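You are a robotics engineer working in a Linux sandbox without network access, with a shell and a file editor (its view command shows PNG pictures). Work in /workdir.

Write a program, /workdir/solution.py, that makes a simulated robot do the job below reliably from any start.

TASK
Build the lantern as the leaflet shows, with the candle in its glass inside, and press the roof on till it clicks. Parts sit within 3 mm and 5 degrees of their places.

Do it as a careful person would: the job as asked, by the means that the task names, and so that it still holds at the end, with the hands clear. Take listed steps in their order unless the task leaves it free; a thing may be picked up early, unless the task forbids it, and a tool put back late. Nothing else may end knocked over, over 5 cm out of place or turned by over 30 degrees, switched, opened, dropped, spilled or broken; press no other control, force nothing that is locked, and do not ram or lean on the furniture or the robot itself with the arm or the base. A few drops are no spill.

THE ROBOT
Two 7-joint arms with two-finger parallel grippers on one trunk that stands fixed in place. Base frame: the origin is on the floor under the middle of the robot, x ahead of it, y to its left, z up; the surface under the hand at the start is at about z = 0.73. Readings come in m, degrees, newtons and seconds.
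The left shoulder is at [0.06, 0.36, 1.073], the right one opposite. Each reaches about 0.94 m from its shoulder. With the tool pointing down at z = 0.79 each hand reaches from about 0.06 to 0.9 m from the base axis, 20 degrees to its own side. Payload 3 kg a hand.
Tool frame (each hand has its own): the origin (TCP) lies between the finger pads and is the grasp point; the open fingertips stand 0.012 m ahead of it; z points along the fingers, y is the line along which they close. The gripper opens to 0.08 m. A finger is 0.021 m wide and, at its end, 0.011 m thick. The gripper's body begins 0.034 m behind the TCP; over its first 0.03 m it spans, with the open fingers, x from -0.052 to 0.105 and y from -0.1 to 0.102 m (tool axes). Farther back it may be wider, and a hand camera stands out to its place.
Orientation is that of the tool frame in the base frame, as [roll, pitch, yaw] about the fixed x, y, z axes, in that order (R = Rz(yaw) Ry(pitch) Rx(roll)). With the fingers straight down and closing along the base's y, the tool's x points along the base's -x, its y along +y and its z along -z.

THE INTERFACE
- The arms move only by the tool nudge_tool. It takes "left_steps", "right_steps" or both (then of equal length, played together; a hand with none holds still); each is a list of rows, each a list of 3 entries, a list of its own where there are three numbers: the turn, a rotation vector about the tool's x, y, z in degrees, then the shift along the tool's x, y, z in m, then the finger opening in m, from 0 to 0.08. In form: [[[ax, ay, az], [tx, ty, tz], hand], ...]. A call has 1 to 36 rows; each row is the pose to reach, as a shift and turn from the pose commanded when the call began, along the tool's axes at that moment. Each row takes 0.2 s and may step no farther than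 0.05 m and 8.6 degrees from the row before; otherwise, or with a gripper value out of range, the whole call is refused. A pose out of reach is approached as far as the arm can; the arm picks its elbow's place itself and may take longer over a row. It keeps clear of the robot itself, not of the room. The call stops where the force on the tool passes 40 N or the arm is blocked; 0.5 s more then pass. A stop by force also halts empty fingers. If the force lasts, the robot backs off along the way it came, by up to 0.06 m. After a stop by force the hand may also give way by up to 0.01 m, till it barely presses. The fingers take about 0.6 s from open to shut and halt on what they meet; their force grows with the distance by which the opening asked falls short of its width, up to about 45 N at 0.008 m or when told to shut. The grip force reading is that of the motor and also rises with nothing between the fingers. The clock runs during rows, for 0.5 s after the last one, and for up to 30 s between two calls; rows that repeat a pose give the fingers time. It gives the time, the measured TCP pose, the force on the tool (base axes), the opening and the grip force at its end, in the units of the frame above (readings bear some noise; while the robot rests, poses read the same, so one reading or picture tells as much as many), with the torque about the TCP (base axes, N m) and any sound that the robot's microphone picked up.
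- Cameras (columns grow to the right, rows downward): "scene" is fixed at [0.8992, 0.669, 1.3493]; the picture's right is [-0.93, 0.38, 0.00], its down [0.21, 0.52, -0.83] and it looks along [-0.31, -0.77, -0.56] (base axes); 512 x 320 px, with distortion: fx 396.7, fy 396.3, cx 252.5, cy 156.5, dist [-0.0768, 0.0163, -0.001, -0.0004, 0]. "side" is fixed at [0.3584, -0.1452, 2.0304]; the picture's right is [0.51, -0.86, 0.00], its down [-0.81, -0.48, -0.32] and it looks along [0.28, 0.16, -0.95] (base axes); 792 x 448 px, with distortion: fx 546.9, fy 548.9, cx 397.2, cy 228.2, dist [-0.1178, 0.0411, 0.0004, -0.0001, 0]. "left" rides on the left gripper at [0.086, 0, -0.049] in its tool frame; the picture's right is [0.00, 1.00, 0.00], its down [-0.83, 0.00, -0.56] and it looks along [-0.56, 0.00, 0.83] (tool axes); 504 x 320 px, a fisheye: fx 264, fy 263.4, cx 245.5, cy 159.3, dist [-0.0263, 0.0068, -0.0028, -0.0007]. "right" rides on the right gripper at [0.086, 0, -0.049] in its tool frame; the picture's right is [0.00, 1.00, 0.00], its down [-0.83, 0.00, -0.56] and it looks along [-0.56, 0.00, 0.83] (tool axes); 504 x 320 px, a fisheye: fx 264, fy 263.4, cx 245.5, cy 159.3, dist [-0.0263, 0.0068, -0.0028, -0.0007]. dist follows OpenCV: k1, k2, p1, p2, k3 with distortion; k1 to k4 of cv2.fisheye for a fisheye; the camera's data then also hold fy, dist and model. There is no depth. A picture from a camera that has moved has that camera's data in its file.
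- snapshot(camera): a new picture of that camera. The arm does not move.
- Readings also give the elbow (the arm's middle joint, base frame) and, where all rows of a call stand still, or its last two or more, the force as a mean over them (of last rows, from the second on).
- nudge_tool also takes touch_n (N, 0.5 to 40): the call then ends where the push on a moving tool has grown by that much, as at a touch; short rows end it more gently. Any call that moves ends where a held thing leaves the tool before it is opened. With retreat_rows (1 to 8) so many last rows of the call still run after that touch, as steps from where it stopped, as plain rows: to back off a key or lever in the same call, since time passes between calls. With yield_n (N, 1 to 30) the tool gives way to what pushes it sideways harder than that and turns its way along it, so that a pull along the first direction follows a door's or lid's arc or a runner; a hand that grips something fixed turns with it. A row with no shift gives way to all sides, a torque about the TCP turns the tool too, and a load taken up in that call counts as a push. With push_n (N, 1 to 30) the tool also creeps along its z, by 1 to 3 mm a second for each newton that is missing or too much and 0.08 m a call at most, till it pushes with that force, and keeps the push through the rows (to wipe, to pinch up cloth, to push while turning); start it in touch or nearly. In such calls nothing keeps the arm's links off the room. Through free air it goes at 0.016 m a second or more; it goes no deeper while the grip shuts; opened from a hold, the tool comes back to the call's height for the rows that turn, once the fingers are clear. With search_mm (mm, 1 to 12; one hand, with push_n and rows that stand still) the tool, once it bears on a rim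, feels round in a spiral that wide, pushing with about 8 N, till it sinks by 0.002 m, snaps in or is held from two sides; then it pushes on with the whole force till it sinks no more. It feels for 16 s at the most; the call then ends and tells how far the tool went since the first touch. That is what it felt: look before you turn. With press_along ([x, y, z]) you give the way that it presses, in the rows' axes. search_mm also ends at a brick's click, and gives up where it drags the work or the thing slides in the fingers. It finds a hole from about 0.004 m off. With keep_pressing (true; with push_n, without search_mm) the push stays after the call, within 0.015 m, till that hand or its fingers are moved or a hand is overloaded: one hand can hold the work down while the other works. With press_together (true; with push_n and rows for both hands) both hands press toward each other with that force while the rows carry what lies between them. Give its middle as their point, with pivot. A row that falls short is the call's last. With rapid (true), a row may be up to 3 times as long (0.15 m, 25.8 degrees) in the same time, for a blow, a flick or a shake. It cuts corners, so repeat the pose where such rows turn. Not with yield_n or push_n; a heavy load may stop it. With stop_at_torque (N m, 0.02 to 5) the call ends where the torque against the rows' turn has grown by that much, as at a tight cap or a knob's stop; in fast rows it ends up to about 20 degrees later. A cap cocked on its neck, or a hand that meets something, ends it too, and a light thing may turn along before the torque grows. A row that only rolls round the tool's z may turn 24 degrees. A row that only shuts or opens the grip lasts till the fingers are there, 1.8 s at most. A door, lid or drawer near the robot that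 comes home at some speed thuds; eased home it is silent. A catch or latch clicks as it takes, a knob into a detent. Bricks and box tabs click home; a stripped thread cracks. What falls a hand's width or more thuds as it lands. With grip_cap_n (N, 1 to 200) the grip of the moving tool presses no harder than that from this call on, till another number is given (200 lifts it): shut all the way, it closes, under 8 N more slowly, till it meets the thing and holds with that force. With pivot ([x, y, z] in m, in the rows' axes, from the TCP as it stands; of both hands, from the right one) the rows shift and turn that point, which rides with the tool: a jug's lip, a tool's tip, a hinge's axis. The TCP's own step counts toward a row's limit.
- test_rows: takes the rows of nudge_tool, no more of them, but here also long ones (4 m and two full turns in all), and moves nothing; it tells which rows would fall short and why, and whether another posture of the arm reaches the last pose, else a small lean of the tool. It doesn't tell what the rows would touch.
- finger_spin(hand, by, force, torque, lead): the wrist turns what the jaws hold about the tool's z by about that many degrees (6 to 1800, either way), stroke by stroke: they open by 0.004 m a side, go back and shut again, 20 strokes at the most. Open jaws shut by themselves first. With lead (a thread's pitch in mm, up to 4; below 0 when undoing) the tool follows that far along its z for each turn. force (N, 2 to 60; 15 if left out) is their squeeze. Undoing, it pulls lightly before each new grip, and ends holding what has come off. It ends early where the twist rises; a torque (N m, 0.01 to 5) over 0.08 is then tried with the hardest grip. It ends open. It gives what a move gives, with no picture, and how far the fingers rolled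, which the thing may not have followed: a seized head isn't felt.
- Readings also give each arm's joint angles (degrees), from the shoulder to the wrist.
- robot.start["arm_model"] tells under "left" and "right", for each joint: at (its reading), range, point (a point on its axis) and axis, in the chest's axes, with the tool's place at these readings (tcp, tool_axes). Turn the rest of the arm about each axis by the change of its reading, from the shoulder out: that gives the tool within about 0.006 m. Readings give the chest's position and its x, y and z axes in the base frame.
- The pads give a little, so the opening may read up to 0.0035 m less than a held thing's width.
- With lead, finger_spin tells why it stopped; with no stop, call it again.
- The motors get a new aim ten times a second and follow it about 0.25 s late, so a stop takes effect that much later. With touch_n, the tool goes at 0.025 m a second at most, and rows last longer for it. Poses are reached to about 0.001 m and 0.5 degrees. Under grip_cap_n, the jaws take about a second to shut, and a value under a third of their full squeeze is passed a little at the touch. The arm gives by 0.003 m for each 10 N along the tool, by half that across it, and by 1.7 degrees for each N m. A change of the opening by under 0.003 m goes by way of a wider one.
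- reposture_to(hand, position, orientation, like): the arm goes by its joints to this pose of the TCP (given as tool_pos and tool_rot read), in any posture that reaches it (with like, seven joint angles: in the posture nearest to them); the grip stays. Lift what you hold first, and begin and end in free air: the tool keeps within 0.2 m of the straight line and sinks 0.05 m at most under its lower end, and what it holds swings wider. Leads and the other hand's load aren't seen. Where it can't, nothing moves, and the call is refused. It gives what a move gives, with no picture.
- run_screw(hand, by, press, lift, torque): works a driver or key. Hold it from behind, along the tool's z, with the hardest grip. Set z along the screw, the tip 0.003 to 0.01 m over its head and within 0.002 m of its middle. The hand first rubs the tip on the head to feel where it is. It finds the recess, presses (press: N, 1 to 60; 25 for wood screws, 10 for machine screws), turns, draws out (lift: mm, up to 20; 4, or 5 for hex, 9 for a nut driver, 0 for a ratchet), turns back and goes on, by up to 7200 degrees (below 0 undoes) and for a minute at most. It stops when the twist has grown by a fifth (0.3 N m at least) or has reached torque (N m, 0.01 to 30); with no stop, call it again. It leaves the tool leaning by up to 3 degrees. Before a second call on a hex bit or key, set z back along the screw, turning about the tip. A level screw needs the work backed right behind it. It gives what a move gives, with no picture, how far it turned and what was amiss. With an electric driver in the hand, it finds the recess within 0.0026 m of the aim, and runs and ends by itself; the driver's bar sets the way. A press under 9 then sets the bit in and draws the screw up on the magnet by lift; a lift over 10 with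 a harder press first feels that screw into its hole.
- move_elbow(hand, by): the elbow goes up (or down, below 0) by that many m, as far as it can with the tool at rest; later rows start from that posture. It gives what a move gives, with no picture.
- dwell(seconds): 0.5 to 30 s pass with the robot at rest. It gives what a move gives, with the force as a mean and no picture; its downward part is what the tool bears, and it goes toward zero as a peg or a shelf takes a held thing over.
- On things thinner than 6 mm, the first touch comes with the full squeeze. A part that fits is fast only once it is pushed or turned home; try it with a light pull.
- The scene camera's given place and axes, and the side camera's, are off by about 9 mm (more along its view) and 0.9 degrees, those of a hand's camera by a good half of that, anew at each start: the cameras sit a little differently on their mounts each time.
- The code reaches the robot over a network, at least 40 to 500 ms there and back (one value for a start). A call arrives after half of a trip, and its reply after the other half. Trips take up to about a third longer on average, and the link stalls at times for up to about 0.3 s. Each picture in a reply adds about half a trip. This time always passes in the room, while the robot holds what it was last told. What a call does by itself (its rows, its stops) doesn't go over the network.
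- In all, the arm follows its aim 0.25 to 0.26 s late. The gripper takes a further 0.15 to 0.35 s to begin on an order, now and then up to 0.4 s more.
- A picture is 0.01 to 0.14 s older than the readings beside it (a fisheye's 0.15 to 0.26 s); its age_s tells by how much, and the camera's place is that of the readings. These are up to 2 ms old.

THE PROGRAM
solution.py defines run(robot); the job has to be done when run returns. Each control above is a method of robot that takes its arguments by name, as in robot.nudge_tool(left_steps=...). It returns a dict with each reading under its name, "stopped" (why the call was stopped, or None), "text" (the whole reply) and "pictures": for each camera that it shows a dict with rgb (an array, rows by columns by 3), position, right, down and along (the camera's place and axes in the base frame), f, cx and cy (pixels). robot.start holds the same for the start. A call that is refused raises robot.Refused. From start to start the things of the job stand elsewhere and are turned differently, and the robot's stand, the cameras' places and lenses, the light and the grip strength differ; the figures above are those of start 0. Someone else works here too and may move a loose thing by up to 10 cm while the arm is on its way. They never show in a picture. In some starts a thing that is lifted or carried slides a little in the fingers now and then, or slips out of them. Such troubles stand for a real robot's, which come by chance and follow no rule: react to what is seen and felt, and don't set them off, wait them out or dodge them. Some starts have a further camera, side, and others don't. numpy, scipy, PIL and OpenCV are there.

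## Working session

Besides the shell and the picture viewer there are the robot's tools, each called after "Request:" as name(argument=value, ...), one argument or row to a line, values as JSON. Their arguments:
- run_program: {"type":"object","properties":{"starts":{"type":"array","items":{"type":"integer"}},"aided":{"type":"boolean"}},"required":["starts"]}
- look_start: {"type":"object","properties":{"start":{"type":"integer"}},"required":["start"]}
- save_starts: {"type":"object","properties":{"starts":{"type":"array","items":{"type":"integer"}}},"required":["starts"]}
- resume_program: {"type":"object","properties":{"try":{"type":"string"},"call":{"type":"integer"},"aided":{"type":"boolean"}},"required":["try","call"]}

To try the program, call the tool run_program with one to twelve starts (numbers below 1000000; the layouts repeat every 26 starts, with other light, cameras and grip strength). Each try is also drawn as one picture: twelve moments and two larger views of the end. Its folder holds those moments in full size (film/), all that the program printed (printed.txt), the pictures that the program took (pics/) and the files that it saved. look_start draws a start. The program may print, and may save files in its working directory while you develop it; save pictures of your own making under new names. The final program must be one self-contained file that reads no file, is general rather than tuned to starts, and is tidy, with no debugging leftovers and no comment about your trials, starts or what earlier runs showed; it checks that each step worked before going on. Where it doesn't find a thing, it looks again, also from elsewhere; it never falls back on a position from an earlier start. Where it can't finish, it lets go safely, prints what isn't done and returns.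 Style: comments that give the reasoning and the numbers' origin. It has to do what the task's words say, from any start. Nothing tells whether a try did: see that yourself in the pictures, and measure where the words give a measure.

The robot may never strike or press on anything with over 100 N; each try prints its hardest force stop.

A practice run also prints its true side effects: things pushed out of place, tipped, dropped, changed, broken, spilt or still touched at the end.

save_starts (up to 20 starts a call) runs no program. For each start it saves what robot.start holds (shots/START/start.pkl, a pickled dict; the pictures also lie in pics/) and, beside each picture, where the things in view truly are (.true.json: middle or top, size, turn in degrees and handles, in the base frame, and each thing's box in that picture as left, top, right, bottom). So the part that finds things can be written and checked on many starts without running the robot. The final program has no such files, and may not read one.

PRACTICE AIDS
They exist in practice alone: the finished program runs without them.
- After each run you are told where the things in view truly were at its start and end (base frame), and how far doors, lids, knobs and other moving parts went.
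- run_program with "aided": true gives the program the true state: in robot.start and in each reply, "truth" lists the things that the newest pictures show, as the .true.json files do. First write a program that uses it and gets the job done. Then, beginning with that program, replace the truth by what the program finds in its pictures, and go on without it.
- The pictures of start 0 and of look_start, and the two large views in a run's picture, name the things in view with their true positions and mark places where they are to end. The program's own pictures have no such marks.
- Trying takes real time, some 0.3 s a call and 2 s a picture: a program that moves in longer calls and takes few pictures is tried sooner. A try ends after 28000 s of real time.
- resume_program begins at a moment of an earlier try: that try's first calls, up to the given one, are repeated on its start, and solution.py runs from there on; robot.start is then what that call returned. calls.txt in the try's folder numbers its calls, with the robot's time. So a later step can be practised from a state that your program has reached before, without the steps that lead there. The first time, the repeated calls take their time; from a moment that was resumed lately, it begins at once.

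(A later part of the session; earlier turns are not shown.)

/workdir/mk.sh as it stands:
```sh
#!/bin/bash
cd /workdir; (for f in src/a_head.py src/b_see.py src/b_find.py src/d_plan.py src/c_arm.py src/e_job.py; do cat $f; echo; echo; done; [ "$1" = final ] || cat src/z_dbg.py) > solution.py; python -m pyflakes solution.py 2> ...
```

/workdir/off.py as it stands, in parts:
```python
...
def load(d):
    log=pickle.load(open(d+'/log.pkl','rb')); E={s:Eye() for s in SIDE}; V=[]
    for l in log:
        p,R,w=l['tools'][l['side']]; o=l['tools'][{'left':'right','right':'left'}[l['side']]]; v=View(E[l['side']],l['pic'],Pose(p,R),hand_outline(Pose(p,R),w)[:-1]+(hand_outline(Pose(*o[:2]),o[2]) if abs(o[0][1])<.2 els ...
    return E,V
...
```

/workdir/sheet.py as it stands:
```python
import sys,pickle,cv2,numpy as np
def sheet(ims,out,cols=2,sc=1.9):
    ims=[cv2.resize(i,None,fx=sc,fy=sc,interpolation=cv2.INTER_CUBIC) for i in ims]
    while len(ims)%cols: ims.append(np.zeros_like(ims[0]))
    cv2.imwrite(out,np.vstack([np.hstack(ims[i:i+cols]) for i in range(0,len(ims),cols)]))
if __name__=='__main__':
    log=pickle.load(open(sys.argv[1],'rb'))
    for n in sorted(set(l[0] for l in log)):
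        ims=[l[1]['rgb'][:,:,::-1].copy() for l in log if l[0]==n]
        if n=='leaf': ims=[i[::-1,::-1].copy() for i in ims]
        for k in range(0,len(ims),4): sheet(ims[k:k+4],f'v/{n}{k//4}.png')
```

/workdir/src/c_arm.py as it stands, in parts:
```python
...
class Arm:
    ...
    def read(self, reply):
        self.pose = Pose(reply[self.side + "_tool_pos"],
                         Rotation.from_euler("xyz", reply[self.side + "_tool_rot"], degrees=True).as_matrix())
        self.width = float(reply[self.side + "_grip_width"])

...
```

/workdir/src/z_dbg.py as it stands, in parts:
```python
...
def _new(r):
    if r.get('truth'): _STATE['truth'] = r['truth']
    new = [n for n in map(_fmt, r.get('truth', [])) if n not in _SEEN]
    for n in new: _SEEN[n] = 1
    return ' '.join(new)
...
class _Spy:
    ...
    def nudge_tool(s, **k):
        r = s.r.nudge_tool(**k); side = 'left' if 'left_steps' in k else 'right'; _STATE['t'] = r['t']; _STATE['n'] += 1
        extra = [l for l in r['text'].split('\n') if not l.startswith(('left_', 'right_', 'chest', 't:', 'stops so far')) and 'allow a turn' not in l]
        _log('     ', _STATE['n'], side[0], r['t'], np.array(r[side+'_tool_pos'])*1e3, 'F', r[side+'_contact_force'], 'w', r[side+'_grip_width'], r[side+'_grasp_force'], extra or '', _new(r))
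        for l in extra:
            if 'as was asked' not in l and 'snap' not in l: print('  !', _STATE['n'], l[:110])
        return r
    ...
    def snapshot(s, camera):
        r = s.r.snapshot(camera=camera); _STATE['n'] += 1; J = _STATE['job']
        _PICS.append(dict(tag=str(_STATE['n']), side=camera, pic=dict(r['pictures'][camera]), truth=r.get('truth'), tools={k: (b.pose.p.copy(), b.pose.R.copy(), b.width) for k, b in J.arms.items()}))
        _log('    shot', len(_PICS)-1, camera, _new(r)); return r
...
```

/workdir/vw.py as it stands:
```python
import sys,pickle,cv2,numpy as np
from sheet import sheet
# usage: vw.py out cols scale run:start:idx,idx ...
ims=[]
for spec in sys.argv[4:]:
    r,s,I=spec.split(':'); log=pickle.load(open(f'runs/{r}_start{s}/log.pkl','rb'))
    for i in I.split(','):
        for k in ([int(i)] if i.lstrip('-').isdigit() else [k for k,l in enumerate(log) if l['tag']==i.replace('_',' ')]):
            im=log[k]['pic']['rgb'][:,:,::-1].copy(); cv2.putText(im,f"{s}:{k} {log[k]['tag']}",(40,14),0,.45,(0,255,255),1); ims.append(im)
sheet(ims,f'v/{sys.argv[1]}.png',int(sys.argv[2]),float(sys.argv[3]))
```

View /workdir/runs/020_start0/film.png

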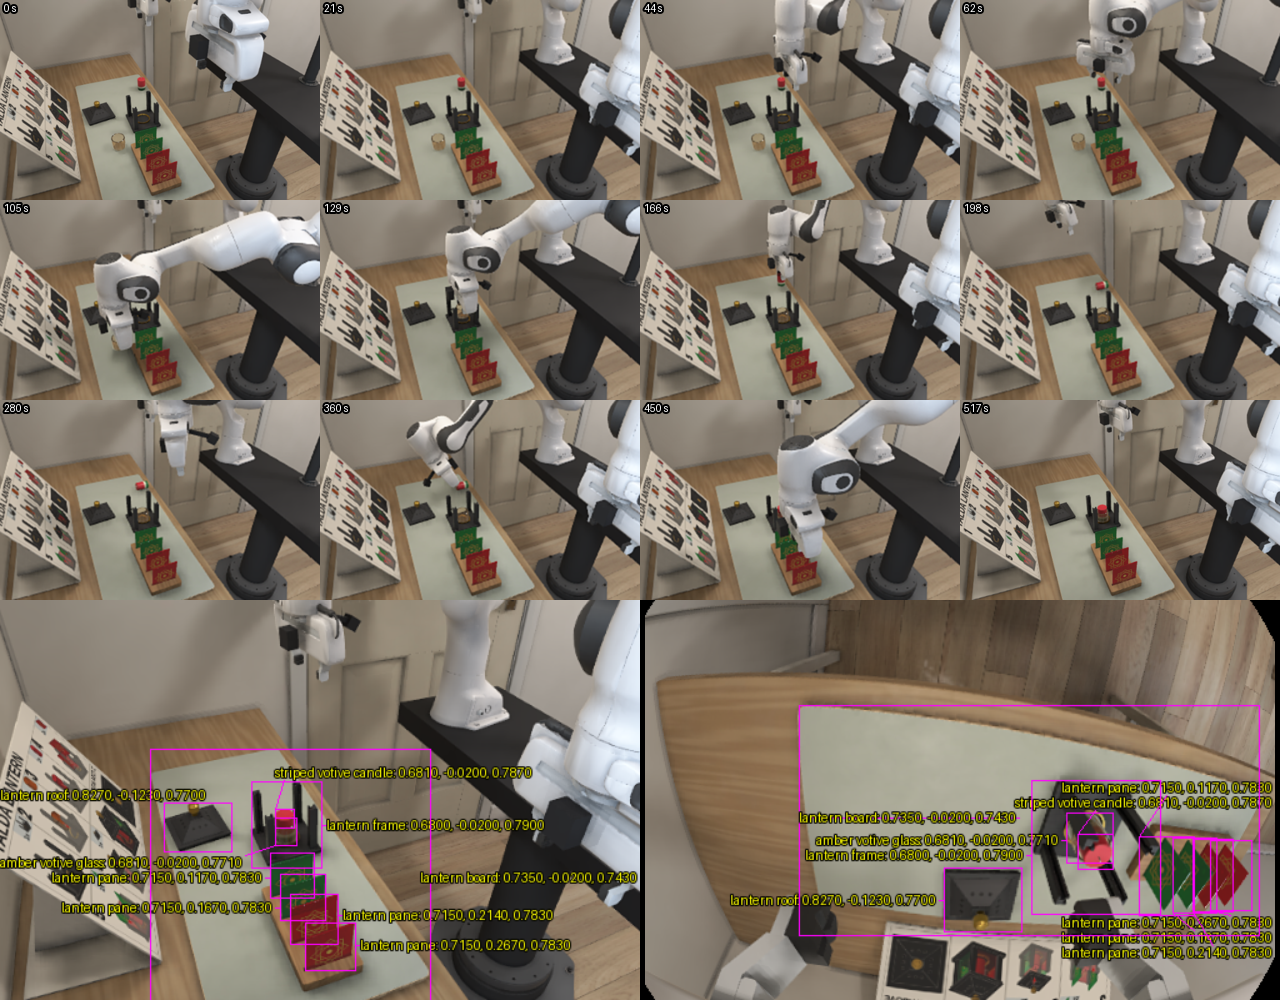

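```bash
cd /workdir && sed -n 260,268p runs/020_start0/calls.txt | cut -c1-300; cp solution.py /tmp/exp020.py; cat > solution.py <<'E'
import numpy as np
def run(robot):
    def show(r):
        print(r['right_tool_pos'], r['right_joint angles'], r['right_elbow'], '| L', r['left_joint angles'], r['left_elbow'])
    show(robot.start)
    r = robot.snapshot(camera='scene')
    try: robot.snapshot(camera='side')
    except Exception as e: print(e)
    m = robot.start.get('arm_model')
    if m: print([j['range'] for j in m['right']['joints']] if 'joints' in m['right'] else m['right'].keys())
E
```

```text
260 490.2 s nudge_tool
261 490.4 s snapshot
262 492.8 s nudge_tool
263 494.1 s nudge_tool
264 494.3 s snapshot
265 496.9 s nudge_tool
266 500.2 s nudge_tool
267 502.2 s nudge_tool
268 504.3 s nudge_tool
```

Request:
resume_program(
  try="020_start0",
  call=267,
  aided=true,
)

```text
start 0: the program ran to its end; ended at 499 s after 2 calls; force stops 0; side effects: none; picture: runs/021_start0/film.png
truly, at the start (base frame, m): amber votive glass middle [0.796, 0.071, 0.759], turned -148.0 degrees; striped votive candle middle [0.611, -0.236, 0.77], turned 78.0 degrees; lantern pane middle [0.715, 0.267, 0.783], turned 0.0 degrees; lantern pane middle [0.715, 0.167, 0.783], turned 0.0 degrees; lantern pane middle [0.715, 0.217, 0.783], turned 0.0 degrees; lantern pane middle [0.715, 0.117, 0.783], turned 0.0 degrees; lantern roof middle [0.827, -0.123, 0.77], turned -173.0 degrees; lantern frame middle [0.68, -0.02, 0.79], turned -90.0 degrees; lantern board middle [0.735, -0.02, 0.743], turned -90.0 degrees
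truly, at the end (base frame, m): amber votive glass middle [0.68, -0.02, 0.771], turned -150.0 degrees; striped votive candle middle [0.681, -0.02, 0.787], turned -117.0 degrees; lantern pane middle [0.715, 0.267, 0.783], turned 0.0 degrees; lantern pane middle [0.715, 0.167, 0.783], turned 0.0 degrees; lantern pane middle [0.707, 0.217, 0.79], turned 1.0 degrees; lantern pane middle [0.715, 0.117, 0.783], turned 0.0 degrees; lantern roof middle [0.827, -0.123, 0.77], turned -173.0 degrees; lantern frame middle [0.68, -0.02, 0.79], turned -90.0 degrees; lantern board middle [0.735, -0.02, 0.743], turned -90.0 degrees
[0.6029, -0.2328, 1.0067] [121.9, -73.0, -80.8, 111.6, -67.9, 95.6, 47.0] [0.2863, -0.5683, 1.1775] | L [1.7, -13.2, -9.1, 144.3, -2.7, 48.2, -5.6] [0.068, 0.3725, 1.4007]
dict_keys(['at', 'range', 'point', 'axis', 'slides', 'tcp', 'tool_axes'])
```

```bash
cd /workdir && ls runs/021_start0/pics; python - <<'E'
import pickle,numpy as np
s=pickle.load(open('shots/0/start.pkl','rb'))
m=s['arm_model']['right']
for k in m: print(k,np.round(np.array(m[k],float),3).tolist() if k!='slides' else m[k])
E
python - <<'E'
import cv2,glob,numpy as np
f=sorted(glob.glob('/workdir/runs/021_start0/pics/*.png')); ims=[cv2.imread(x) for x in f]
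h=max(i.shape[0] for i in ims); cv2.imwrite('/workdir/v/a.png',np.hstack([np.pad(i,((0,h-i.shape[0]),(0,0),(0,0))) for i in ims]))
E
```

```text
307_scene.json
307_scene.png
308_side.json
308_side.png
at [12.63, 4.54, 4.76, 112.68, -0.42, 62.79, 17.56]
range [[-164.0, 164.0], [-99.0, 99.0], [-164.0, 164.0], [6.0, 174.0], [-164.0, 164.0], [-33.0, 179.0], [-209.0, 119.0]]
point [[0.06, -0.36, 0.0], [0.06, -0.36, 0.0], [0.084, -0.354, 0.315], [0.163, -0.33, 0.308], [0.525, -0.216, 0.206], [0.525, -0.216, 0.206], [0.608, -0.189, 0.099]]
axis [[0.0, 0.0, 1.0], [-0.219, 0.976, 0.0], [0.077, 0.017, 0.997], [-0.299, 0.954, 0.007], [0.848, 0.268, -0.457], [-0.302, 0.953, 0.0], [0.0, 0.0, -1.0]]
slides [False, False, False, False, False, False, False]
tcp [0.608, -0.189, -0.001]
tool_axes [[-1.0, -0.0, -0.0], [-0.0, 1.0, 0.0], [0.0, 0.0, -1.0]]
```

View /workdir/v/a.png

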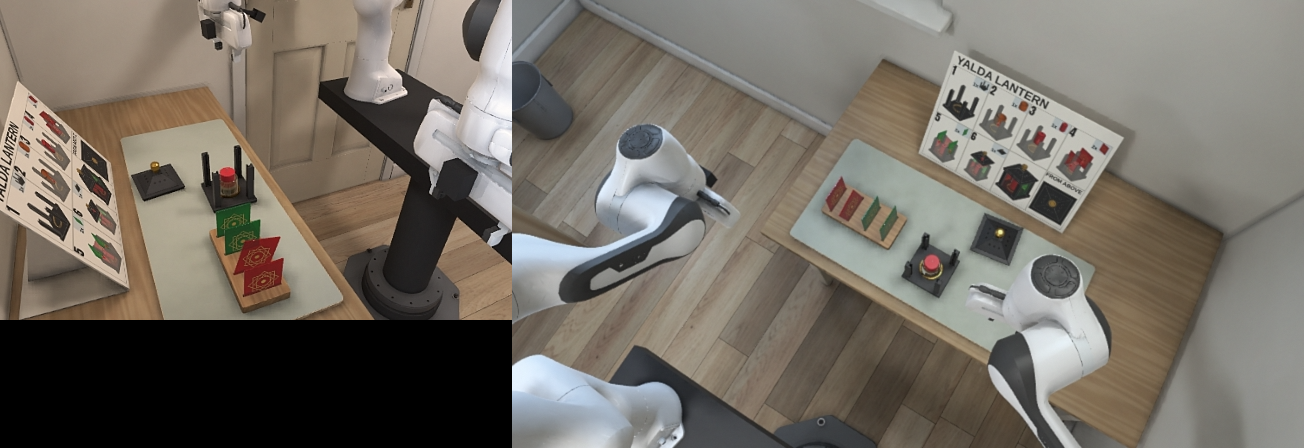

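```bash
cd /workdir && python - <<'E'
def sub(f,a,b):
    s=open(f).read(); assert s.count(a)==1,(f,a,s.count(a)); open(f,'w').write(s.replace(a,b))
sub('src/z_dbg.py',"extra or '', _new(r))","'J', np.round(r[side+'_joint angles']).astype(int).tolist(), 'E', np.round(np.array(r[side+'_elbow'])*1e3).astype(int).tolist(), extra or '', _new(r))")
sub('src/z_dbg.py',"if 'as was asked' not in l and 'snap' not in l: print(","if 'as was asked' not in l and 'snap' not in l and 'hardest press' not in l: print(")
E
./mk.sh
cat > jt.py <<'E'
import sys,re,glob,numpy as np
for d in sorted(glob.glob(f'runs/{sys.argv[1]}_*')):
    for side in 'lr':
        R=[(int(m[1]),[float(x) for x in m[2].split()],eval(m[3]),eval(m[4])) for m in re.finditer(r'^ +(\d+) '+side+r' [\d.]+ \[([^\]]*)\].*? J (\[.*?\]) E (\[.*?\])',open(d+'/trace.txt').read(),re.M)]
        J=np.array([r[2] for r in R]);E=np.array([r[3] for r in R])
        print(d[5:],side,'j1',J[:,0].min(),J[:,0].max(),'j3',J[:,2].min(),J[:,2].max(),'j5',J[:,4].min(),J[:,4].max(),'|Ey|',abs(E[:,1]).min(),abs(E[:,1]).max(),'Ez',E[:,2].min(),
          'park j1/j3',[(r[2][0],r[2][2]) for r in R if abs(abs(r[1][1])-420)<4 and abs(r[1][2]-1000)<4][::3] if len(sys.argv)>2 else '')
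E
```

```text
1082 solution.py
```

Request:
run_program(
  starts=[1,18,2,23],
  aided=true,
)

```text
start 1: the program ran to its end; ended at 606 s after 355 calls; force stops 0; side effects: none; picture: runs/022_start1/film.png
truly, at the start (base frame, m): amber votive glass middle [0.7, -0.199, 0.759], turned 40.0 degrees; striped votive candle middle [0.832, 0.007, 0.77], turned -44.0 degrees; lantern pane middle [0.765, 0.317, 0.783], turned 0.0 degrees; lantern pane middle [0.765, 0.217, 0.783], turned 0.0 degrees; lantern pane middle [0.765, 0.267, 0.783], turned 0.0 degrees; lantern pane middle [0.765, 0.167, 0.783], turned 0.0 degrees; lantern roof middle [0.819, -0.21, 0.77], turned 136.0 degrees; lantern frame middle [0.73, 0.03, 0.79], turned -90.0 degrees; lantern board middle [0.785, 0.03, 0.743], turned -90.0 degrees
truly, at the end (base frame, m): amber votive glass middle [0.701, 0.03, 0.771], turned 43.0 degrees; striped votive candle middle [0.702, 0.03, 0.787], turned 11.0 degrees; lantern pane middle [0.662, 0.031, 0.795], turned -90.0 degrees; lantern pane middle [0.701, -0.01, 0.795], turned 0.0 degrees; lantern pane middle [0.74, 0.029, 0.795], turned -91.0 degrees; lantern pane middle [0.702, 0.068, 0.795], turned 0.0 degrees; lantern roof middle [0.701, 0.03, 0.865], turned 180.0 degrees
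  > 87 slide_frame left s9.5 pick y-0 l0 put y-0 [-30.0,0.0,0.0]y0.0t0.0
  > 97 set_aside candle[831.9,6.8,739.0]y1.2t0.0 left s3.2 pick y171 l20 put y135 [775.0,-95.0,739.0]y0.0t0.0
  @ 100 Looking again: the candle is no longer where it was
  > 125 set_aside candle[866.5,-86.0,739.0]y-0.4t0.0 right s8.1 pick y15 l30 put y65 [805.0,-80.0,739.0]y0.0t0.0
The lantern is built and its roof has clicked on.
t 605.9 cpu 103

start 18: the program ran to its end; ended at 603 s after 331 calls; force stops 0; side effects: none; picture: runs/022_start18/film.png
truly, at the start (base frame, m): amber votive glass middle [0.709, 0.182, 0.759], turned 110.0 degrees; striped votive candle middle [0.76, -0.058, 0.77], turned -116.0 degrees; lantern pane middle [0.815, 0.367, 0.783], turned 0.0 degrees; lantern pane middle [0.815, 0.267, 0.783], turned 0.0 degrees; lantern pane middle [0.815, 0.317, 0.783], turned 0.0 degrees; lantern pane middle [0.815, 0.217, 0.783], turned 0.0 degrees; lantern roof middle [0.857, -0.051, 0.77], turned 79.0 degrees; lantern frame middle [0.78, 0.08, 0.79], turned -90.0 degrees
truly, at the end (base frame, m): amber votive glass middle [0.78, 0.08, 0.771], turned 125.0 degrees; striped votive candle middle [0.78, 0.079, 0.787], turned -165.0 degrees; lantern pane middle [0.819, 0.081, 0.795], turned -90.0 degrees; lantern pane middle [0.78, 0.041, 0.795], turned 0.0 degrees; lantern pane middle [0.741, 0.079, 0.795], turned -90.0 degrees; lantern pane middle [0.779, 0.119, 0.795], turned 0.0 degrees; lantern roof middle [0.78, 0.08, 0.865], turned 89.0 degrees; door middle [0.1, -0.572, 0.999], turned to 0.0 degrees (shut 0.0, open 100.0)
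truly, parts that move: door turns from 0 (shut) to 100 (open) degrees: 0 at the start, 0 to 0 on the way, 0 at the end
  > 48 set_aside glass[709.1,181.9,738.9]y0.9t0.0 left s10.0 pick y-19 l15 put y-0 [715.0,250.0,739.0]y0.0t0.0
  > 102 set_aside candle[760.1,-58.1,739.0]y0.0t0.0 right s11.2 pick y55 l0 put y35 [715.0,-50.0,739.0]y0.0t0.0
The lantern is built and its roof has clicked on.
t 602.5 cpu 69

start 2: the program ran to its end; ended at 965 s after 421 calls; force stops 0; side effects: none; picture: runs/022_start2/film.png
truly, at the start (base frame, m): amber votive glass middle [0.809, -0.023, 0.759], turned 24.0 degrees; striped votive candle middle [0.642, -0.151, 0.77], turned -64.0 degrees; lantern pane middle [0.715, 0.267, 0.783], turned 0.0 degrees; lantern pane middle [0.715, 0.167, 0.783], turned 0.0 degrees; lantern pane middle [0.715, 0.217, 0.783], turned 0.0 degrees; lantern pane middle [0.715, 0.117, 0.783], turned 0.0 degrees; lantern roof middle [0.789, -0.224, 0.77], turned -144.0 degrees; lantern frame middle [0.68, -0.02, 0.79], turned -90.0 degrees; lantern board middle [0.735, -0.02, 0.743], turned -90.0 degrees
truly, at the end (base frame, m): amber votive glass middle [0.683, -0.126, 0.761], turned -24.0 degrees; striped votive candle middle [0.611, -0.202, 0.77], turned -106.0 degrees; lantern pane middle [0.715, 0.267, 0.783], turned 0.0 degrees; lantern pane middle [0.715, 0.167, 0.783], turned 0.0 degrees; lantern pane middle [0.715, 0.217, 0.783], turned 0.0 degrees; lantern pane middle [0.715, 0.117, 0.783], turned 0.0 degrees; lantern roof middle [0.789, -0.232, 0.77], turned 180.0 degrees
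  > 51 set_aside glass[808.8,-23.0,739.0]y0.8t0.0 right s7.1 pick y-179 l15 put y-70 [790.0,-110.0,739.0]y0.0t0.0
  ! 78 heard: thud
  ! 78 stopped in row 10 (right hand): the held thing left the tool; the commanded pose is now the measured one
  @ 78 Looking again: the part has slipped from the right hand
  > 106 set_aside glass[683.5,-130.1,740.2]y0.2t8.5 right s3.0 pick y65 l16 put y135 [700.0,-155.0,739.0]y0.0t0.0
  @ 115 Looking again: the fingers did not close on the glass
  > 155 set_aside candle[638.7,-151.1,739.0]y-0.3t0.0 right s8.4 pick y50 l0 put y-0 [610.0,-200.0,739.0]y0.0t0.0
  > 173 set_aside roof[788.7,-224.3,739.0]y-53.8t0.0 right s8.7 pick y1 l0 put y-35 [790.0,-230.0,739.0]y0.0t0.0
  > 190 set_aside candle[610.0,-200.0,739.0]y0.0t0.0 right s8.7 pick y-0 l0 put y-0 [610.0,-200.0,739.0]y0.0t0.0
  > 207 set_aside roof[790.0,-230.0,739.0]y0.0t0.0 right s8.7 pick y-0 l0 put y-0 [790.0,-230.0,739.0]y0.0t0.0
  > 221 set_aside candle[610.0,-200.0,739.0]y0.0t0.0 right s8.7 pick y-0 l0 put y-0 [610.0,-200.0,739.0]y0.0t0.0
  @ 239 Looking again: the glass could not be brought within reach
  @ 269 Looking again: the glass is no longer where it was
  @ 306 Looking again: no hand can get at the glass
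  @ 344 Looking again: no hand can get at the glass
  @ 382 Looking again: no hand can get at the glass
  @ 420 Looking again: no hand can get at the glass
Not in place: glass, candle, red pane, red pane, green pane, green pane, roof
t 964.9 cpu 875

start 23: the program ran to its end; ended at 551 s after 342 calls; force stops 0; side effects: none; picture: runs/022_start23/film.png
truly, at the start (base frame, m): amber votive glass middle [0.847, -0.048, 0.759], turned 34.0 degrees; striped votive candle middle [0.633, -0.289, 0.77], turned 178.0 degrees; lantern pane middle [0.715, 0.267, 0.783], turned 0.0 degrees; lantern pane middle [0.715, 0.167, 0.783], turned 0.0 degrees; lantern pane middle [0.715, 0.217, 0.783], turned 0.0 degrees; lantern pane middle [0.715, 0.117, 0.783], turned 0.0 degrees; lantern roof middle [0.775, -0.168, 0.77], turned 102.0 degrees; lantern frame middle [0.68, -0.02, 0.79], turned -90.0 degrees; lantern board middle [0.735, -0.02, 0.743], turned -90.0 degrees
truly, at the end (base frame, m): amber votive glass middle [0.681, -0.021, 0.771], turned 153.0 degrees; striped votive candle middle [0.681, -0.02, 0.787], turned 178.0 degrees; lantern pane middle [0.719, -0.019, 0.795], turned -90.0 degrees; lantern pane middle [0.68, -0.059, 0.795], turned 0.0 degrees; lantern pane middle [0.641, -0.019, 0.795], turned -90.0 degrees; lantern pane middle [0.68, 0.02, 0.795], turned 0.0 degrees; lantern roof middle [0.68, -0.02, 0.865], turned 90.0 degrees
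  > 51 set_aside glass[846.9,-48.0,739.0]y0.6t0.0 right s7.4 pick y31 l30 put y55 [670.0,-125.0,739.0]y0.0t0.0
The lantern is built and its roof has clicked on.
t 551.2 cpu 65
```

```bash
cd /workdir && python jt.py 022 v
```

```text
022_start1 l j1 -22 26 j3 -8 37 j5 -52 23 |Ey| 230 387 Ez 1096 park j1/j3 [(0, -8), (-18, 10), (-15, 8), (-8, 1)]
022_start1 r j1 -9 35 j3 -9 33 j5 -16 20 |Ey| 194 374 Ez 1090 park j1/j3 [(1, -9), (1, -9), (0, -8), (-2, -6)]
022_start18 l j1 -6 28 j3 -6 26 j5 -21 18 |Ey| 198 381 Ez 1103 park j1/j3 [(-2, -6), (-2, -6)]
022_start18 r j1 -8 40 j3 -16 22 j5 -12 17 |Ey| 180 381 Ez 1099 park j1/j3 [(8, -16), (-6, -2), (-3, -5), (-3, -5), (-3, -5), (-3, -5)]
022_start2 l j1 -21 30 j3 -25 30 j5 -23 7 |Ey| 194 395 Ez 1173 park j1/j3 [(0, -8), (-8, 1)]
022_start2 r j1 -54 38 j3 -12 48 j5 -40 18 |Ey| 219 405 Ez 1094 park j1/j3 [(3, -11), (-2, -6), (-8, 0), (-54, 46)]
022_start23 l j1 -20 31 j3 -9 29 j5 -26 16 |Ey| 190 375 Ez 1111 park j1/j3 [(1, -9), (-7, -1)]
022_start23 r j1 -36 34 j3 -8 35 j5 -28 29 |Ey| 222 406 Ez 1098 park j1/j3 [(0, -8), (-34, 26), (-32, 24), (-29, 21), (-28, 20)]
```

```bash
cd /workdir && cat > slides.py <<'E'
import sys,re,glob,numpy as np,collections
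cnt=collections.Counter()
for d in sorted(glob.glob('runs/0*_start*')):
    try: L=open(d+'/trace.txt').read().split('\n')
    except: continue
    out=[];cur=None;first=False
    for l in L:
        m=re.match(r'== (insert|set_aside) [\d.]+ ([a-z]+)',l)
        if m: cur=m[2]; first=True; cnt[cur]+=1; out.append(cur[:2] if m[1]=='insert' else cur[:2].upper())
        if l.startswith('== line_up') and first: first='now'
        m=re.match(r' +fit (\w+) 2 \(.*?\) \[(.*?)\]y(\S+?)t(\S+) -> \[(.*?)\]y(\S+?)t(\S+) q',l)
        if m and first=='now' and m[1]!='frame':
            first=False; dz=eval(m[5])[2]-eval(m[2])[2]
            if abs(dz)>1.6 or float(m[7])>2: out[-1]+=f'({dz:.0f},t{float(m[7]):.0f})'
        if 'left the tool' in l and out: out[-1]+='[OUT '+re.search(r'row \d+',l)[0]+' z'+l.split(']')[0].split()[-1]+']'
    if any('(' in o or '[' in o for o in out): print(d[5:],' '.join(out))
    cnt['runs']+=bool(out)
print(cnt)
E
python slides.py; n=$(grep -n "left the tool" runs/022_start2/trace.txt | head -1 | cut -d: -f1); sed -n "$((n-8)),$((n+1))p" runs/022_start2/trace.txt | cut -c1-260
```

```text
014_start19 gl ca re re gr gr ro ro[OUT row 7 z919.3][OUT row 7 zone] ro ro ro[OUT row 11 z888.4]
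016_start1 gl[OUT row 4 z869.7][OUT row 4 zone] gl gl gl[OUT row 2 z806.8]
016_start33 gl gl gl gl gl gl[OUT row 8 z915.9][OUT row 8 zone]
017_start19 gl(-1,t3) ca re re(-7,t0) gr gr ro
017_start33 gl(-2,t2) ca re re(-5,t1) gr gr ro
019_start10 gl gl ca ca re(-2,t0) re gr gr ro
019_start3 gl gl ca ca(-7,t0) re re(-5,t0) gr(-7,t0) gr ro
019_start4 gl gl ca ca re re gr gr(-6,t0) ro
020_start17 gl[OUT row 7 z906.2] gl ca CA ca re re re re
020_start3 gl gl[OUT row 3 z804.7] gl ca
020_start4 gl ca CA ca(-3,t0) re re re re re re re
022_start1 gl CA CA ca re re gr(-3,t0) gr ro
022_start2 GL gl[OUT row 10 z916.9] GL CA RO CA RO CA gl
022_start23 GL gl ca re re gr(-4,t0) gr ro
Counter({'red': 101, 'glass': 93, 'candle': 92, 'green': 70, 'runs': 55, 'roof': 44})
      70 r 139.6 [ 791.  -110.5  805.8] F [-0.6, 0.6, 0.3] w 0.0581 0.1 J [18, 62, 2, 61, -2, 57, 19] E [360, -262, 1153]  
      71 r 141.2 [ 791.6 -110.2  782.9] F [0.2, -1.2, 0.2] w 0.0581 0.1 J [18, 64, 2, 60, -2, 56, 19] E [367, -260, 1134]  
      72 r 142.1 [ 791.5 -110.2  782.7] F [-0.1, 0.0, -0.4] w 0.0581 0.1 J [18, 64, 2, 60, -2, 56, 20] E [367, -260, 1134]  
      73 r 143.1 [ 790.4 -110.8  782.9] F [0.1, -0.4, -0.3] w 0.0581 0.1 J [18, 64, 2, 60, -2, 56, 20] E [365, -262, 1139]  
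      74 r 144.1 [ 790.7 -110.7  784.1] F [-0.4, -0.5, -0.2] w 0.0581 0.1 J [18, 64, 2, 61, -2, 55, 20] E [364, -260, 1140]  
      75 r 145.0 [ 790.7 -110.5  783. ] F [0.2, -0.6, 0.0] w 0.0581 0.0 J [18, 64, 2, 61, -2, 55, 20] E [364, -260, 1137]  
      76 r 146.8 [ 790.8 -110.5  783.1] F [-1.2, 0.3, 0.8] w 0.042 26.4 J [18, 64, 2, 60, -2, 56, 19] E [366, -261, 1139]  
      77 r 147.9 [ 789.9 -110.4  805.2] F [-0.1, 0.5, -0.7] w 0.042 25.5 J [18, 61, 2, 62, -2, 57, 19] E [361, -264, 1152]  glass[790,-111,781]y133t0
      78 r 150.3 [765.6 -87.4 916.9] F [-0.6, 1.0, 0.9] w 0.0 19.4 J [19, 48, 3, 70, -2, 63, 22] E [335, -262, 1224] ['heard: thud', 'stopped in row 10 (right hand): the held thing left the tool; the commanded pose is now the measured one'] glass[681,-129,761]
SETBACK the part has slipped from the right hand
```

```bash
cd /workdir && n=$(grep -n "left the tool" runs/022_start2/trace.txt | head -1 | cut -d: -f1); sed -n "$n,\$p" runs/022_start2/trace.txt | grep -E "fit glass|==|SETB|shot" | cut -c1-190 | head -64; python vw.py a 3 0.85 022:2:24,25,26,28,29,30
```

```text
SETBACK the part has slipped from the right hand
== let_go 150.3
== release 150.3 
== survey 153.2 1
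    shot 18 left 
    shot 19 left 
    shot 20 left 
    shot 21 left 
    shot 22 right 
    shot 23 right 
    shot 24 right 
    shot 25 right 
   fit glass 8 (4, 4, 4, 6, 6, 6) [679.0,-131.0,739.0]y0.0t0.0 -> [681.1,-130.2,739.9]y0.2t4.3 q0.38 err [-1.4 -1.2 -1.1] 0.6s
   fit glass 8 (3, 3, 3, 6, 6, 4) [681.1,-130.2,739.9]y0.2t4.3 -> [683.5,-130.1,740.2]y0.2t8.5 q0.41 err [-0.4 -1.1 -1. ] 0.6s
== add_part 185.6 glass 
== set_aside 185.6 glass[683.5,-130.1,740.2]y0.2t8.5 right s3.0 pick y65 l16 put y135 [700.0,-155.0,739.0]y0.0t0.0
    shot 26 right 
   fit glass 1 (2, 2, 0.5, 0.5, 0.5, 2) [683.5,-130.1,740.2]y0.2t8.5 -> [682.4,-129.4,740.3]y-0.1t8.5 q0.32 err [-1.6 -0.3 -0.9] 0.2s
== grip 216.0  glass   
SETBACK the fingers did not close on the glass
== let_go 224.2
== release 224.2 
== survey 228.0 2
    shot 27 left 
    shot 28 left 
    shot 29 left 
    shot 30 left 
    shot 31 right 
    shot 32 right 
    shot 33 right 
    shot 34 right 
   fit glass 8 (4, 4, 4, 6, 6, 6) [676.0,-122.0,739.0]y0.0t0.0 -> [679.5,-125.6,739.7]y0.1t2.9 q0.33 err [-4.4  0.9 -1.3] 0.8s
   fit glass 8 (3, 3, 3, 6, 6, 4) [679.5,-125.6,739.7]y0.1t2.9 -> [684.1,-128.0,740.0]y-0.0t10.8 q0.37 err [-2.2 -0.2 -1.4] 0.7s
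   fit glass 8 (4, 4, 4, 6, 6, 6) [565.0,91.0,739.0]y0.0t0.0 -> [560.2,90.8,738.1]y-0.3t5.3 q0.14 err [-121.  217.   -3.] 1.1s
   fit glass 8 (4, 4, 4, 6, 6, 6) [562.0,133.0,739.0]y0.0t0.0 -> [559.1,132.2,736.4]y0.1t10.4 q0.15 err [-127.5  258.1   -4.9] 1.2s
   fit glass 8 (4, 4, 4, 6, 6, 6) [562.0,73.0,739.0]y0.0t0.0 -> [559.4,74.1,735.3]y0.3t10.2 q0.17 err [-127.1  199.9   -6. ] 1.2s
   fit glass 8 (4, 4, 4, 6, 6, 6) [565.0,280.0,739.0]y0.0t0.0 -> [559.3,279.4,734.6]y-0.0t9.6 q0.18 err [-126.9  404.6   -6.6] 0.5s
   fit glass 8 (4, 4, 4, 6, 6, 6) [562.0,157.0,739.0]y0.0t0.0 -> [559.3,156.7,733.8]y0.3t9.8 q0.15 err [-127.1  282.3   -7.5] 0.4s
   fit glass 8 (4, 4, 4, 6, 6, 6) [565.0,-260.0,739.0]y0.0t0.0 -> [559.3,-259.2,734.8]y-0.1t10.5 q0.16 err [-127.3 -132.8   -6.5] 0.4s
   fit glass 8 (4, 4, 4, 6, 6, 6) [565.0,214.0,739.0]y0.0t0.0 -> [559.3,213.6,736.6]y-0.0t11.3 q0.16 err [-127.5  338.7   -4.8] 0.4s
   fit glass 8 (6, 6, 8, 12, 12, 12) [679.9,-20.2,751.0]y-0.0t0.0 -> [675.3,-15.4,739.4]y1.8t2.0 q0.38 err [ -7.4 110.   -1.6] 0.6s
   fit glass 8 (4, 4, 4, 8, 8, 8) [675.3,-15.4,739.4]y1.8t2.0 -> [676.3,-15.3,738.2]y2.1t2.4 q0.37 err [ -6.9 109.9  -2.8] 0.6s
   fit glass 8 (6, 6, 8, 12, 12, 12) [679.9,-20.2,763.0]y-0.0t0.0 -> [671.2,-17.3,746.3]y0.3t12.4 q0.39 err [ -7.7 107.5   4.9] 0.6s
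   fit glass 8 (4, 4, 4, 8, 8, 8) [671.2,-17.3,746.3]y0.3t12.4 -> [672.5,-16.8,741.7]y1.3t5.5 q0.40 err [ -8.6 109.5   0.6] 0.6s
   fit glass 8 (6, 6, 8, 12, 12, 12) [695.3,-110.2,760.9]y-30.0t90.0 -> [691.0,-108.1,760.4]y-26.4t88.9 q0.78 err [-0.1 -0.4 -0.2] 0.4s
   fit glass 8 (4, 4, 4, 8, 8, 8) [691.0,-108.1,760.4]y-26.4t88.9 -> [690.9,-108.0,760.6]y-27.0t89.1 q0.79 err [-0.1 -0.4 -0.1] 0.4s
   fit glass 8 (6, 6, 8, 12, 12, 12) [677.6,-150.1,764.7]y82.1t95.7 -> [674.6,-146.5,760.4]y82.5t89.3 q0.71 err [-0.7 -2.1 -0.3] 0.4s
   fit glass 8 (4, 4, 4, 8, 8, 8) [674.6,-146.5,760.4]y82.5t89.3 -> [674.5,-146.5,760.4]y80.9t89.2 q0.71 err [-0.8 -2.  -0.3] 0.4s
   fit glass 8 (6, 6, 8, 12, 12, 12) [672.3,-149.0,764.4]y-90.0t95.1 -> [674.3,-146.5,760.4]y-83.3t89.1 q0.70 err [-0.9 -2.1 -0.3] 0.4s
   fit glass 8 (4, 4, 4, 8, 8, 8) [674.3,-146.5,760.4]y-83.3t89.1 -> [674.4,-146.5,760.4]y-83.7t89.0 q0.70 err [-0.8 -2.1 -0.2] 0.5s
   fit glass 8 (6, 6, 8, 12, 12, 12) [675.8,-152.9,770.4]y108.1t104.7 -> [674.7,-146.6,760.8]y104.7t89.7 q0.69 err [-0.7 -2.1 -0.1] 0.4s
   fit glass 8 (4, 4, 4, 8, 8, 8) [674.7,-146.6,760.8]y104.7t89.7 -> [674.4,-146.5,760.6]y105.2t89.5 q0.70 err [-0.8 -2.  -0.2] 0.5s
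   fit glass 8 (6, 6, 8, 12, 12, 12) [672.0,-127.9,784.5]y44.6t158.2 -> [675.5,-123.2,780.9]y32.6t158.1 q0.49 err [-1.1 -0.9  1.3] 0.2s
   fit glass 8 (4, 4, 4, 8, 8, 8) [675.5,-123.2,780.9]y32.6t158.1 -> [675.4,-123.2,780.7]y32.7t157.9 q0.50 err [-1.1 -0.9  1.2] 0.2s
   fit glass 8 (6, 6, 8, 12, 12, 12) [539.1,110.4,769.5]y141.8t103.2 -> [543.6,107.3,771.5]y148.9t95.9 q0.23 err [-119.5  233.7    8.5] 0.3s
   fit glass 8 (4, 4, 4, 8, 8, 8) [543.6,107.3,771.5]y148.9t95.9 -> [544.0,107.8,772.0]y147.5t95.2 q0.25 err [-119.1  233.7    9.2] 0.3s
   fit glass 8 (6, 6, 8, 12, 12, 12) [542.6,97.8,772.4]y123.1t108.2 -> [544.8,101.1,773.6]y116.3t99.3 q0.24 err [-118.4  227.2    9.4] 0.3s
   fit glass 8 (4, 4, 4, 8, 8, 8) [544.8,101.1,773.6]y116.3t99.3 -> [544.1,100.9,773.8]y116.7t95.0 q0.25 err [-118.9  227.    11.1] 0.3s
   fit glass 8 (6, 6, 8, 12, 12, 12) [538.9,110.7,768.1]y53.3t100.9 -> [544.1,109.5,772.7]y59.7t97.1 q0.23 err [-119.   235.8    9.2] 0.3s
   fit glass 8 (4, 4, 4, 8, 8, 8) [544.1,109.5,772.7]y59.7t97.1 -> [544.0,110.1,773.1]y60.9t95.7 q0.24 err [-119.1  236.7   10.1] 0.3s
   fit glass 8 (6, 6, 8, 12, 12, 12) [546.7,107.6,776.7]y-8.8t116.9 -> [544.6,106.9,767.7]y-2.2t100.4 q0.14 err [-118.7  232.8    3.1] 0.2s
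   fit glass 8 (4, 4, 4, 8, 8, 8) [544.6,106.9,767.7]y-2.2t100.4 -> [543.4,107.5,767.0]y-2.5t96.5 q0.18 err [-119.7  233.2    3.8] 0.3s
   fit glass 8 (6, 6, 8, 12, 12, 12) [542.3,93.9,769.8]y-71.7t103.6 -> [544.4,97.0,776.3]y-81.5t96.0 q0.24 err [-118.8  223.7   13.2] 0.3s
   fit glass 8 (4, 4, 4, 8, 8, 8) [544.4,97.0,776.3]y-81.5t96.0 -> [544.7,97.2,777.3]y-82.8t94.7 q0.25 err [-118.4  223.4   14.7] 0.3s
```

View /workdir/v/a.png

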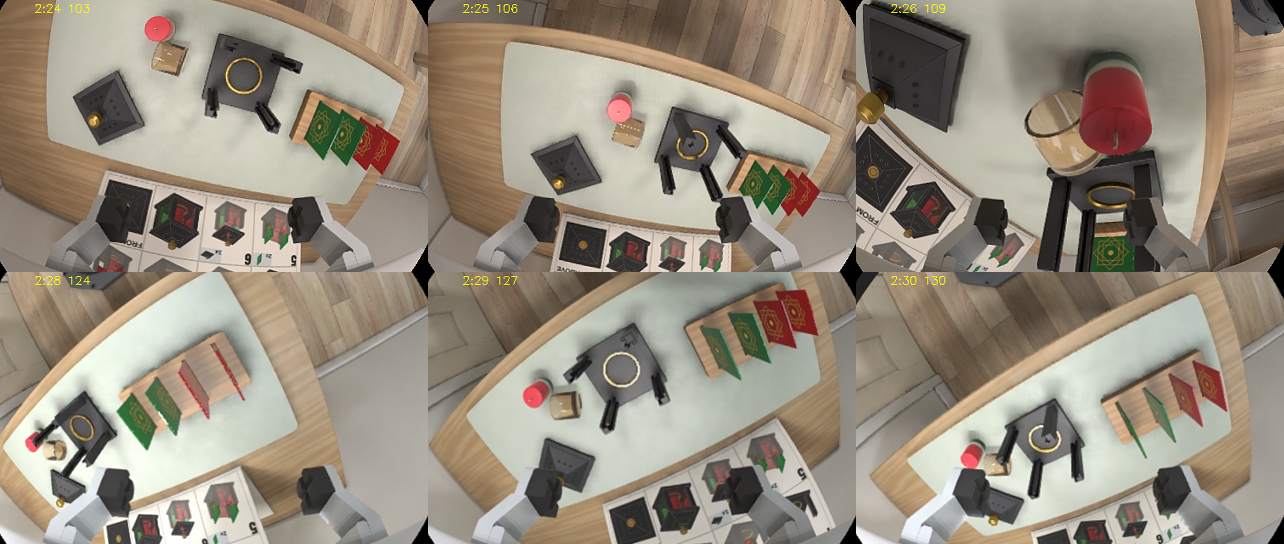

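```bash
cd /workdir && n=$(grep -n "passed its limit" runs/020_start17/trace.txt | head -1 | cut -d: -f1); sed -n "$((n-3)),$((n+1))p" runs/020_start17/trace.txt | cut -c1-260; grep "passed its limit" runs/020_start17/trace.txt | cut -c1-110;  n=$(grep -n "met something" runs/020_start12/trace.txt | head -1 | cut -d: -f1); sed -n "$((n-14)),$((n+1))p" runs/020_start12/trace.txt | cut -c1-220; grep "== add_part\|fit candle 12" runs/020_start3/trace.txt | sed -n 4,12p | cut -c1-200
```

```text
   fit red 12 (3, 3, 3, 6, 6, 4) [704.6,261.5,766.9]y7.9t89.3 -> [706.7,260.1,761.0]y-7.0t90.5 q0.58 err [0.3 0.2 2.6] 0.5s
== add_part 872.8 red 
== insert 872.8 red[706.8,259.6,758.9]y-10.9t90.2 left s4.0 pick y-100 l20 put y0 [640.8,-19.7,795.5]y90.1t0.0 
      439 l 878.4 [693.9 161.2 835.7] F [1.0, -0.7, 0.1] w 0.08 0.1 ['stopped in row 7 (left hand): the force on the tool passed its limit at 41 N (the readings are from after the stop); the commanded pose is now the measured one'] pane[715,165,783]y-1t0
SETBACK the left arm ran into something
      439 l 878.4 [693.9 161.2 835.7] F [1.0, -0.7, 0.1] w 0.08 0.1 ['stopped in row 7 (left hand): the force 
      557 l 1141.5 [696.9 163.  836.4] F [-0.4, 0.8, 0.7] w 0.0799 0.1 ['stopped in row 1 (left hand): the for
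      558 l 1142.8 [700.5 165.  835.9] F [-0.2, -0.4, 2.2] w 0.08 0.1 ['stopped in row 3 (left hand): the forc
      148 l 309.7 [500.2 420.6 999.9] F [0.8, 0.0, 0.3] w 0.0258 0.0  
      149 r 313.8 [ 769.5 -105.3  799.9] F [0.5, 0.2, 0.9] w 0.0476 0.1  
      150 r 315.2 [ 769.4 -105.6  799.9] F [-0.3, -0.4, 0.6] w 0.0476 0.0  
    shot 35 right 
   fit candle 1 (2, 2, 0.5, 0.5, 0.5, 2) [831.4,-83.6,756.4]y132.9t89.6 -> [830.7,-84.2,756.5]y132.6t89.6 q0.85 err [-0.3 -0.7  0.6] 0.1s
== grip 315.2  candle   
      152 r 317.6 [781.  -98.  775.8] F [0.7, -0.6, 1.4] w 0.0476 0.0  
      153 r 318.7 [782.1 -97.5 775.5] F [0.2, -0.9, 0.5] w 0.0476 0.1  
      154 r 319.9 [781.3 -96.8 775.8] F [0.1, 1.1, -1.0] w 0.0476 0.1  
      155 r 321.1 [781.5 -98.7 774.3] F [-0.2, 0.3, 0.5] w 0.0476 0.0  
      156 r 322.2 [781.8 -97.  775.4] F [0.0, -0.4, -1.4] w 0.0476 0.1  
      157 r 323.4 [781.9 -97.1 775.4] F [-0.7, 0.6, -0.6] w 0.0476 0.2  
      158 r 324.5 [780.8 -97.1 775.3] F [-0.4, -0.2, 0.0] w 0.0476 0.2  
      159 r 326.4 [788.5 -92.9 761.4] F [-0.3, -0.9, 1.0] w 0.0476 0.5 ["stopped in row 5 (right hand): the force on the tool changed by as much as was asked; the commanded pose now lies on the row's line, as far along a
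SETBACK the hand met something on its way to the candle
== let_go 326.4
== add_part 266.7 candle 
   fit candle 12 (3, 3, 3, 6, 6, 4) [753.5,-98.1,757.5]y100.0t91.5 -> [753.8,-97.9,757.1]y99.7t90.9 q0.93 err [-11.   -1.    0.6] 0.5s
   fit candle 12 (3, 3, 3, 6, 6, 4) [825.4,-88.8,755.4]y130.0t88.2 -> [825.7,-88.5,756.0]y131.3t89.3 q0.93 err [0.5 0.5 0.3] 0.5s
   fit candle 12 (3, 3, 3, 6, 6, 4) [753.5,-98.0,758.2]y-177.0t92.5 -> [753.8,-97.9,757.1]y-177.2t90.9 q0.93 err [-11.   -1.    0.6] 0.5s
   fit candle 12 (3, 3, 3, 6, 6, 4) [825.4,-88.8,755.3]y175.2t88.1 -> [825.7,-88.5,756.0]y175.5t89.3 q0.93 err [0.5 0.5 0.3] 0.5s
== add_part 357.2 candle 
   fit candle 12 (3, 3, 3, 6, 6, 4) [753.5,-97.9,757.8]y47.9t91.6 -> [753.8,-97.7,757.1]y48.0t90.6 q0.92 err [-11.   -1.    0.8] 0.6s
   fit candle 12 (3, 3, 3, 6, 6, 4) [753.4,-97.9,757.6]y96.8t91.3 -> [753.8,-97.8,757.1]y96.2t90.6 q0.92 err [-11.   -1.    0.7] 0.6s
   fit candle 12 (3, 3, 3, 6, 6, 4) [825.2,-88.7,755.4]y177.0t87.9 -> [825.7,-88.7,756.2]y176.5t89.4 q0.93 err [0.5 0.5 0.5] 0.5s
```

```bash
cd /workdir && cat > solution.py <<'E'
import numpy as np
def run(robot):
    def show(r):
        print(r['t'], r['right_tool_pos'], r['right_joint angles'], r['right_elbow'], [l[:200] for l in r['text'].split('\n') if not l.startswith(('left_', 'right_', 'chest', 't:', 'stops so far'))])
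    show(robot.start)
    r = robot.move_elbow(hand='right', by=0.3); show(r)
    try:
        r = robot.reposture_to(hand='right', position=[0.6, -0.25, 1.05], orientation=[180, 0, 180], like=[0, 0, 0, 130, 0, 50, 0]); show(r)
    except robot.Refused as e: print('refused', e)
    try:
        r = robot.reposture_to(hand='right', position=[0.5, -0.42, 1.0], orientation=[180, 0, 180], like=[-4, -13, -4, 144, 0, 48, -8]); show(r)
        r = robot.reposture_to(hand='right', position=[0.5, -0.42, 1.0], orientation=[180, 0, 180], like=[-50, -13, 42, 144, 0, 48, -8]); show(r)
        r = robot.move_elbow(hand='right', by=0.3); show(r)
        r = robot.reposture_to(hand='right', position=[0.5, -0.42, 1.0], orientation=[180, 0, 180], like=[-4, -13, -4, 144, 0, 48, -8]); show(r)
    except robot.Refused as e: print('refused', e)
E
```

```text
(no output)
```

Request:
resume_program(
  try="020_start0",
  call=267,
  aided=true,
)

```text
start 0: the program ran to its end; ended at 513 s after 6 calls; force stops 0; side effects: none; picture: runs/023_start0/film.png
truly, at the start (base frame, m): amber votive glass middle [0.796, 0.071, 0.759], turned -148.0 degrees; striped votive candle middle [0.611, -0.236, 0.77], turned 78.0 degrees; lantern pane middle [0.715, 0.267, 0.783], turned 0.0 degrees; lantern pane middle [0.715, 0.167, 0.783], turned 0.0 degrees; lantern pane middle [0.715, 0.217, 0.783], turned 0.0 degrees; lantern pane middle [0.715, 0.117, 0.783], turned 0.0 degrees; lantern roof middle [0.827, -0.123, 0.77], turned -173.0 degrees; lantern frame middle [0.68, -0.02, 0.79], turned -90.0 degrees; lantern board middle [0.735, -0.02, 0.743], turned -90.0 degrees
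truly, at the end (base frame, m): amber votive glass middle [0.68, -0.02, 0.771], turned -150.0 degrees; striped votive candle middle [0.681, -0.02, 0.787], turned -117.0 degrees; lantern pane middle [0.715, 0.267, 0.783], turned 0.0 degrees; lantern pane middle [0.715, 0.167, 0.783], turned 0.0 degrees; lantern pane middle [0.707, 0.217, 0.79], turned 1.0 degrees; lantern pane middle [0.715, 0.117, 0.783], turned 0.0 degrees; lantern roof middle [0.827, -0.123, 0.77], turned -173.0 degrees
498.5 [0.6029, -0.2328, 1.0067] [121.9, -73.0, -80.8, 111.6, -67.9, 95.6, 47.0] [0.2863, -0.5683, 1.1775] ["right joints allow a turn about the tool's z of: [100.0, -260.0]", 'the right forearm leant on something, up to 75 N', 'hardest press of base, trunk or arm so far: 38 N', 'stopped in row 3 (right hand): the arm was blocked (forearm on something outside); the commanded pose is now the measured one']
501.3 [0.6027, -0.2322, 1.0072] [159.0, -9.6, -144.4, 117.3, -6.6, 59.6, 9.5] [0.1875, -0.3575, 1.3702] ['right hand out of reach, approached as far as the arm can: row 1', 'hardest press of base, trunk or arm so far: 38 N']
506.5 [0.6, -0.2494, 1.0502] [13.1, 1.8, -1.6, 119.5, 0.1, 58.7, 11.6] [0.1483, -0.3417, 1.3867] ['hardest press of base, trunk or arm so far: 38 N']
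508.2 [0.4997, -0.4201, 0.9998] [-2.3, -12.3, -5.5, 143.7, -1.5, 48.5, -6.9] [0.0714, -0.3661, 1.3998] ['hardest press of base, trunk or arm so far: 38 N']
510.2 [0.4994, -0.42, 1.0001] [-40.6, -14.5, 32.6, 143.4, 10.4, 49.5, -15.5] [0.0793, -0.3185, 1.3978] ['hardest press of base, trunk or arm so far: 38 N']
511.2 [0.4995, -0.4197, 1.0001] [-40.5, -14.5, 32.5, 143.4, 10.4, 49.5, -15.4] [0.0793, -0.3185, 1.3978] ['right hand out of reach, approached as far as the arm can: row 1', 'hardest press of base, trunk or arm so far: 38 N']
513.1 [0.4997, -0.42, 1.0003] [-4.8, -12.3, -2.9, 143.7, -0.8, 48.8, -6.9] [0.0735, -0.3653, 1.3939] ['hardest press of base, trunk or arm so far: 38 N']
```

```bash
cd /workdir && python - <<'E'
import re,glob,collections,numpy as np
Q=collections.defaultdict(list)
for d in sorted(glob.glob('runs/0*_start*')):
    try: L=open(d+'/trace.txt').read()
    except: continue
    for m in re.finditer(r'fit (\w+) (\d+) \(2, 2, 0.1, [\d.]+, 0.01, 2\).*? q([\d.]+) err \[(.*?)\]',L):
        e=np.linalg.norm([float(x) for x in m[4].split()])
        Q[m[1],'8' if m[2]=='8' else '>8',e<3].append(float(m[3]))
for k in sorted(Q): print(k,len(Q[k]),np.percentile(Q[k],[0,5,25,50,100]).round(2))
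E
```

```text
('candle', '8', np.True_) 23 [0.85 0.86 0.89 0.92 0.97]
('candle', '>8', np.True_) 26 [0.87 0.88 0.93 0.96 0.98]
('glass', '8', np.False_) 1 [0.35 0.35 0.35 0.35 0.35]
('glass', '8', np.True_) 8 [0.77 0.77 0.8  0.82 0.86]
('glass', '>8', np.True_) 25 [0.63 0.7  0.77 0.8  0.89]
('green', '8', np.True_) 108 [0.72 0.74 0.78 0.82 0.93]
('green', '>8', np.True_) 94 [0.66 0.72 0.77 0.83 0.96]
('red', '8', np.False_) 5 [0.29 0.3  0.32 0.32 0.35]
('red', '8', np.True_) 167 [0.54 0.66 0.73 0.78 0.92]
('red', '>8', np.False_) 7 [0.01 0.02 0.2  0.42 0.47]
('red', '>8', np.True_) 109 [0.65 0.7  0.72 0.74 0.81]
('roof', '8', np.True_) 58 [0.8  0.88 0.91 0.92 0.95]
('roof', '>8', np.True_) 47 [0.84 0.86 0.88 0.9  0.94]
```

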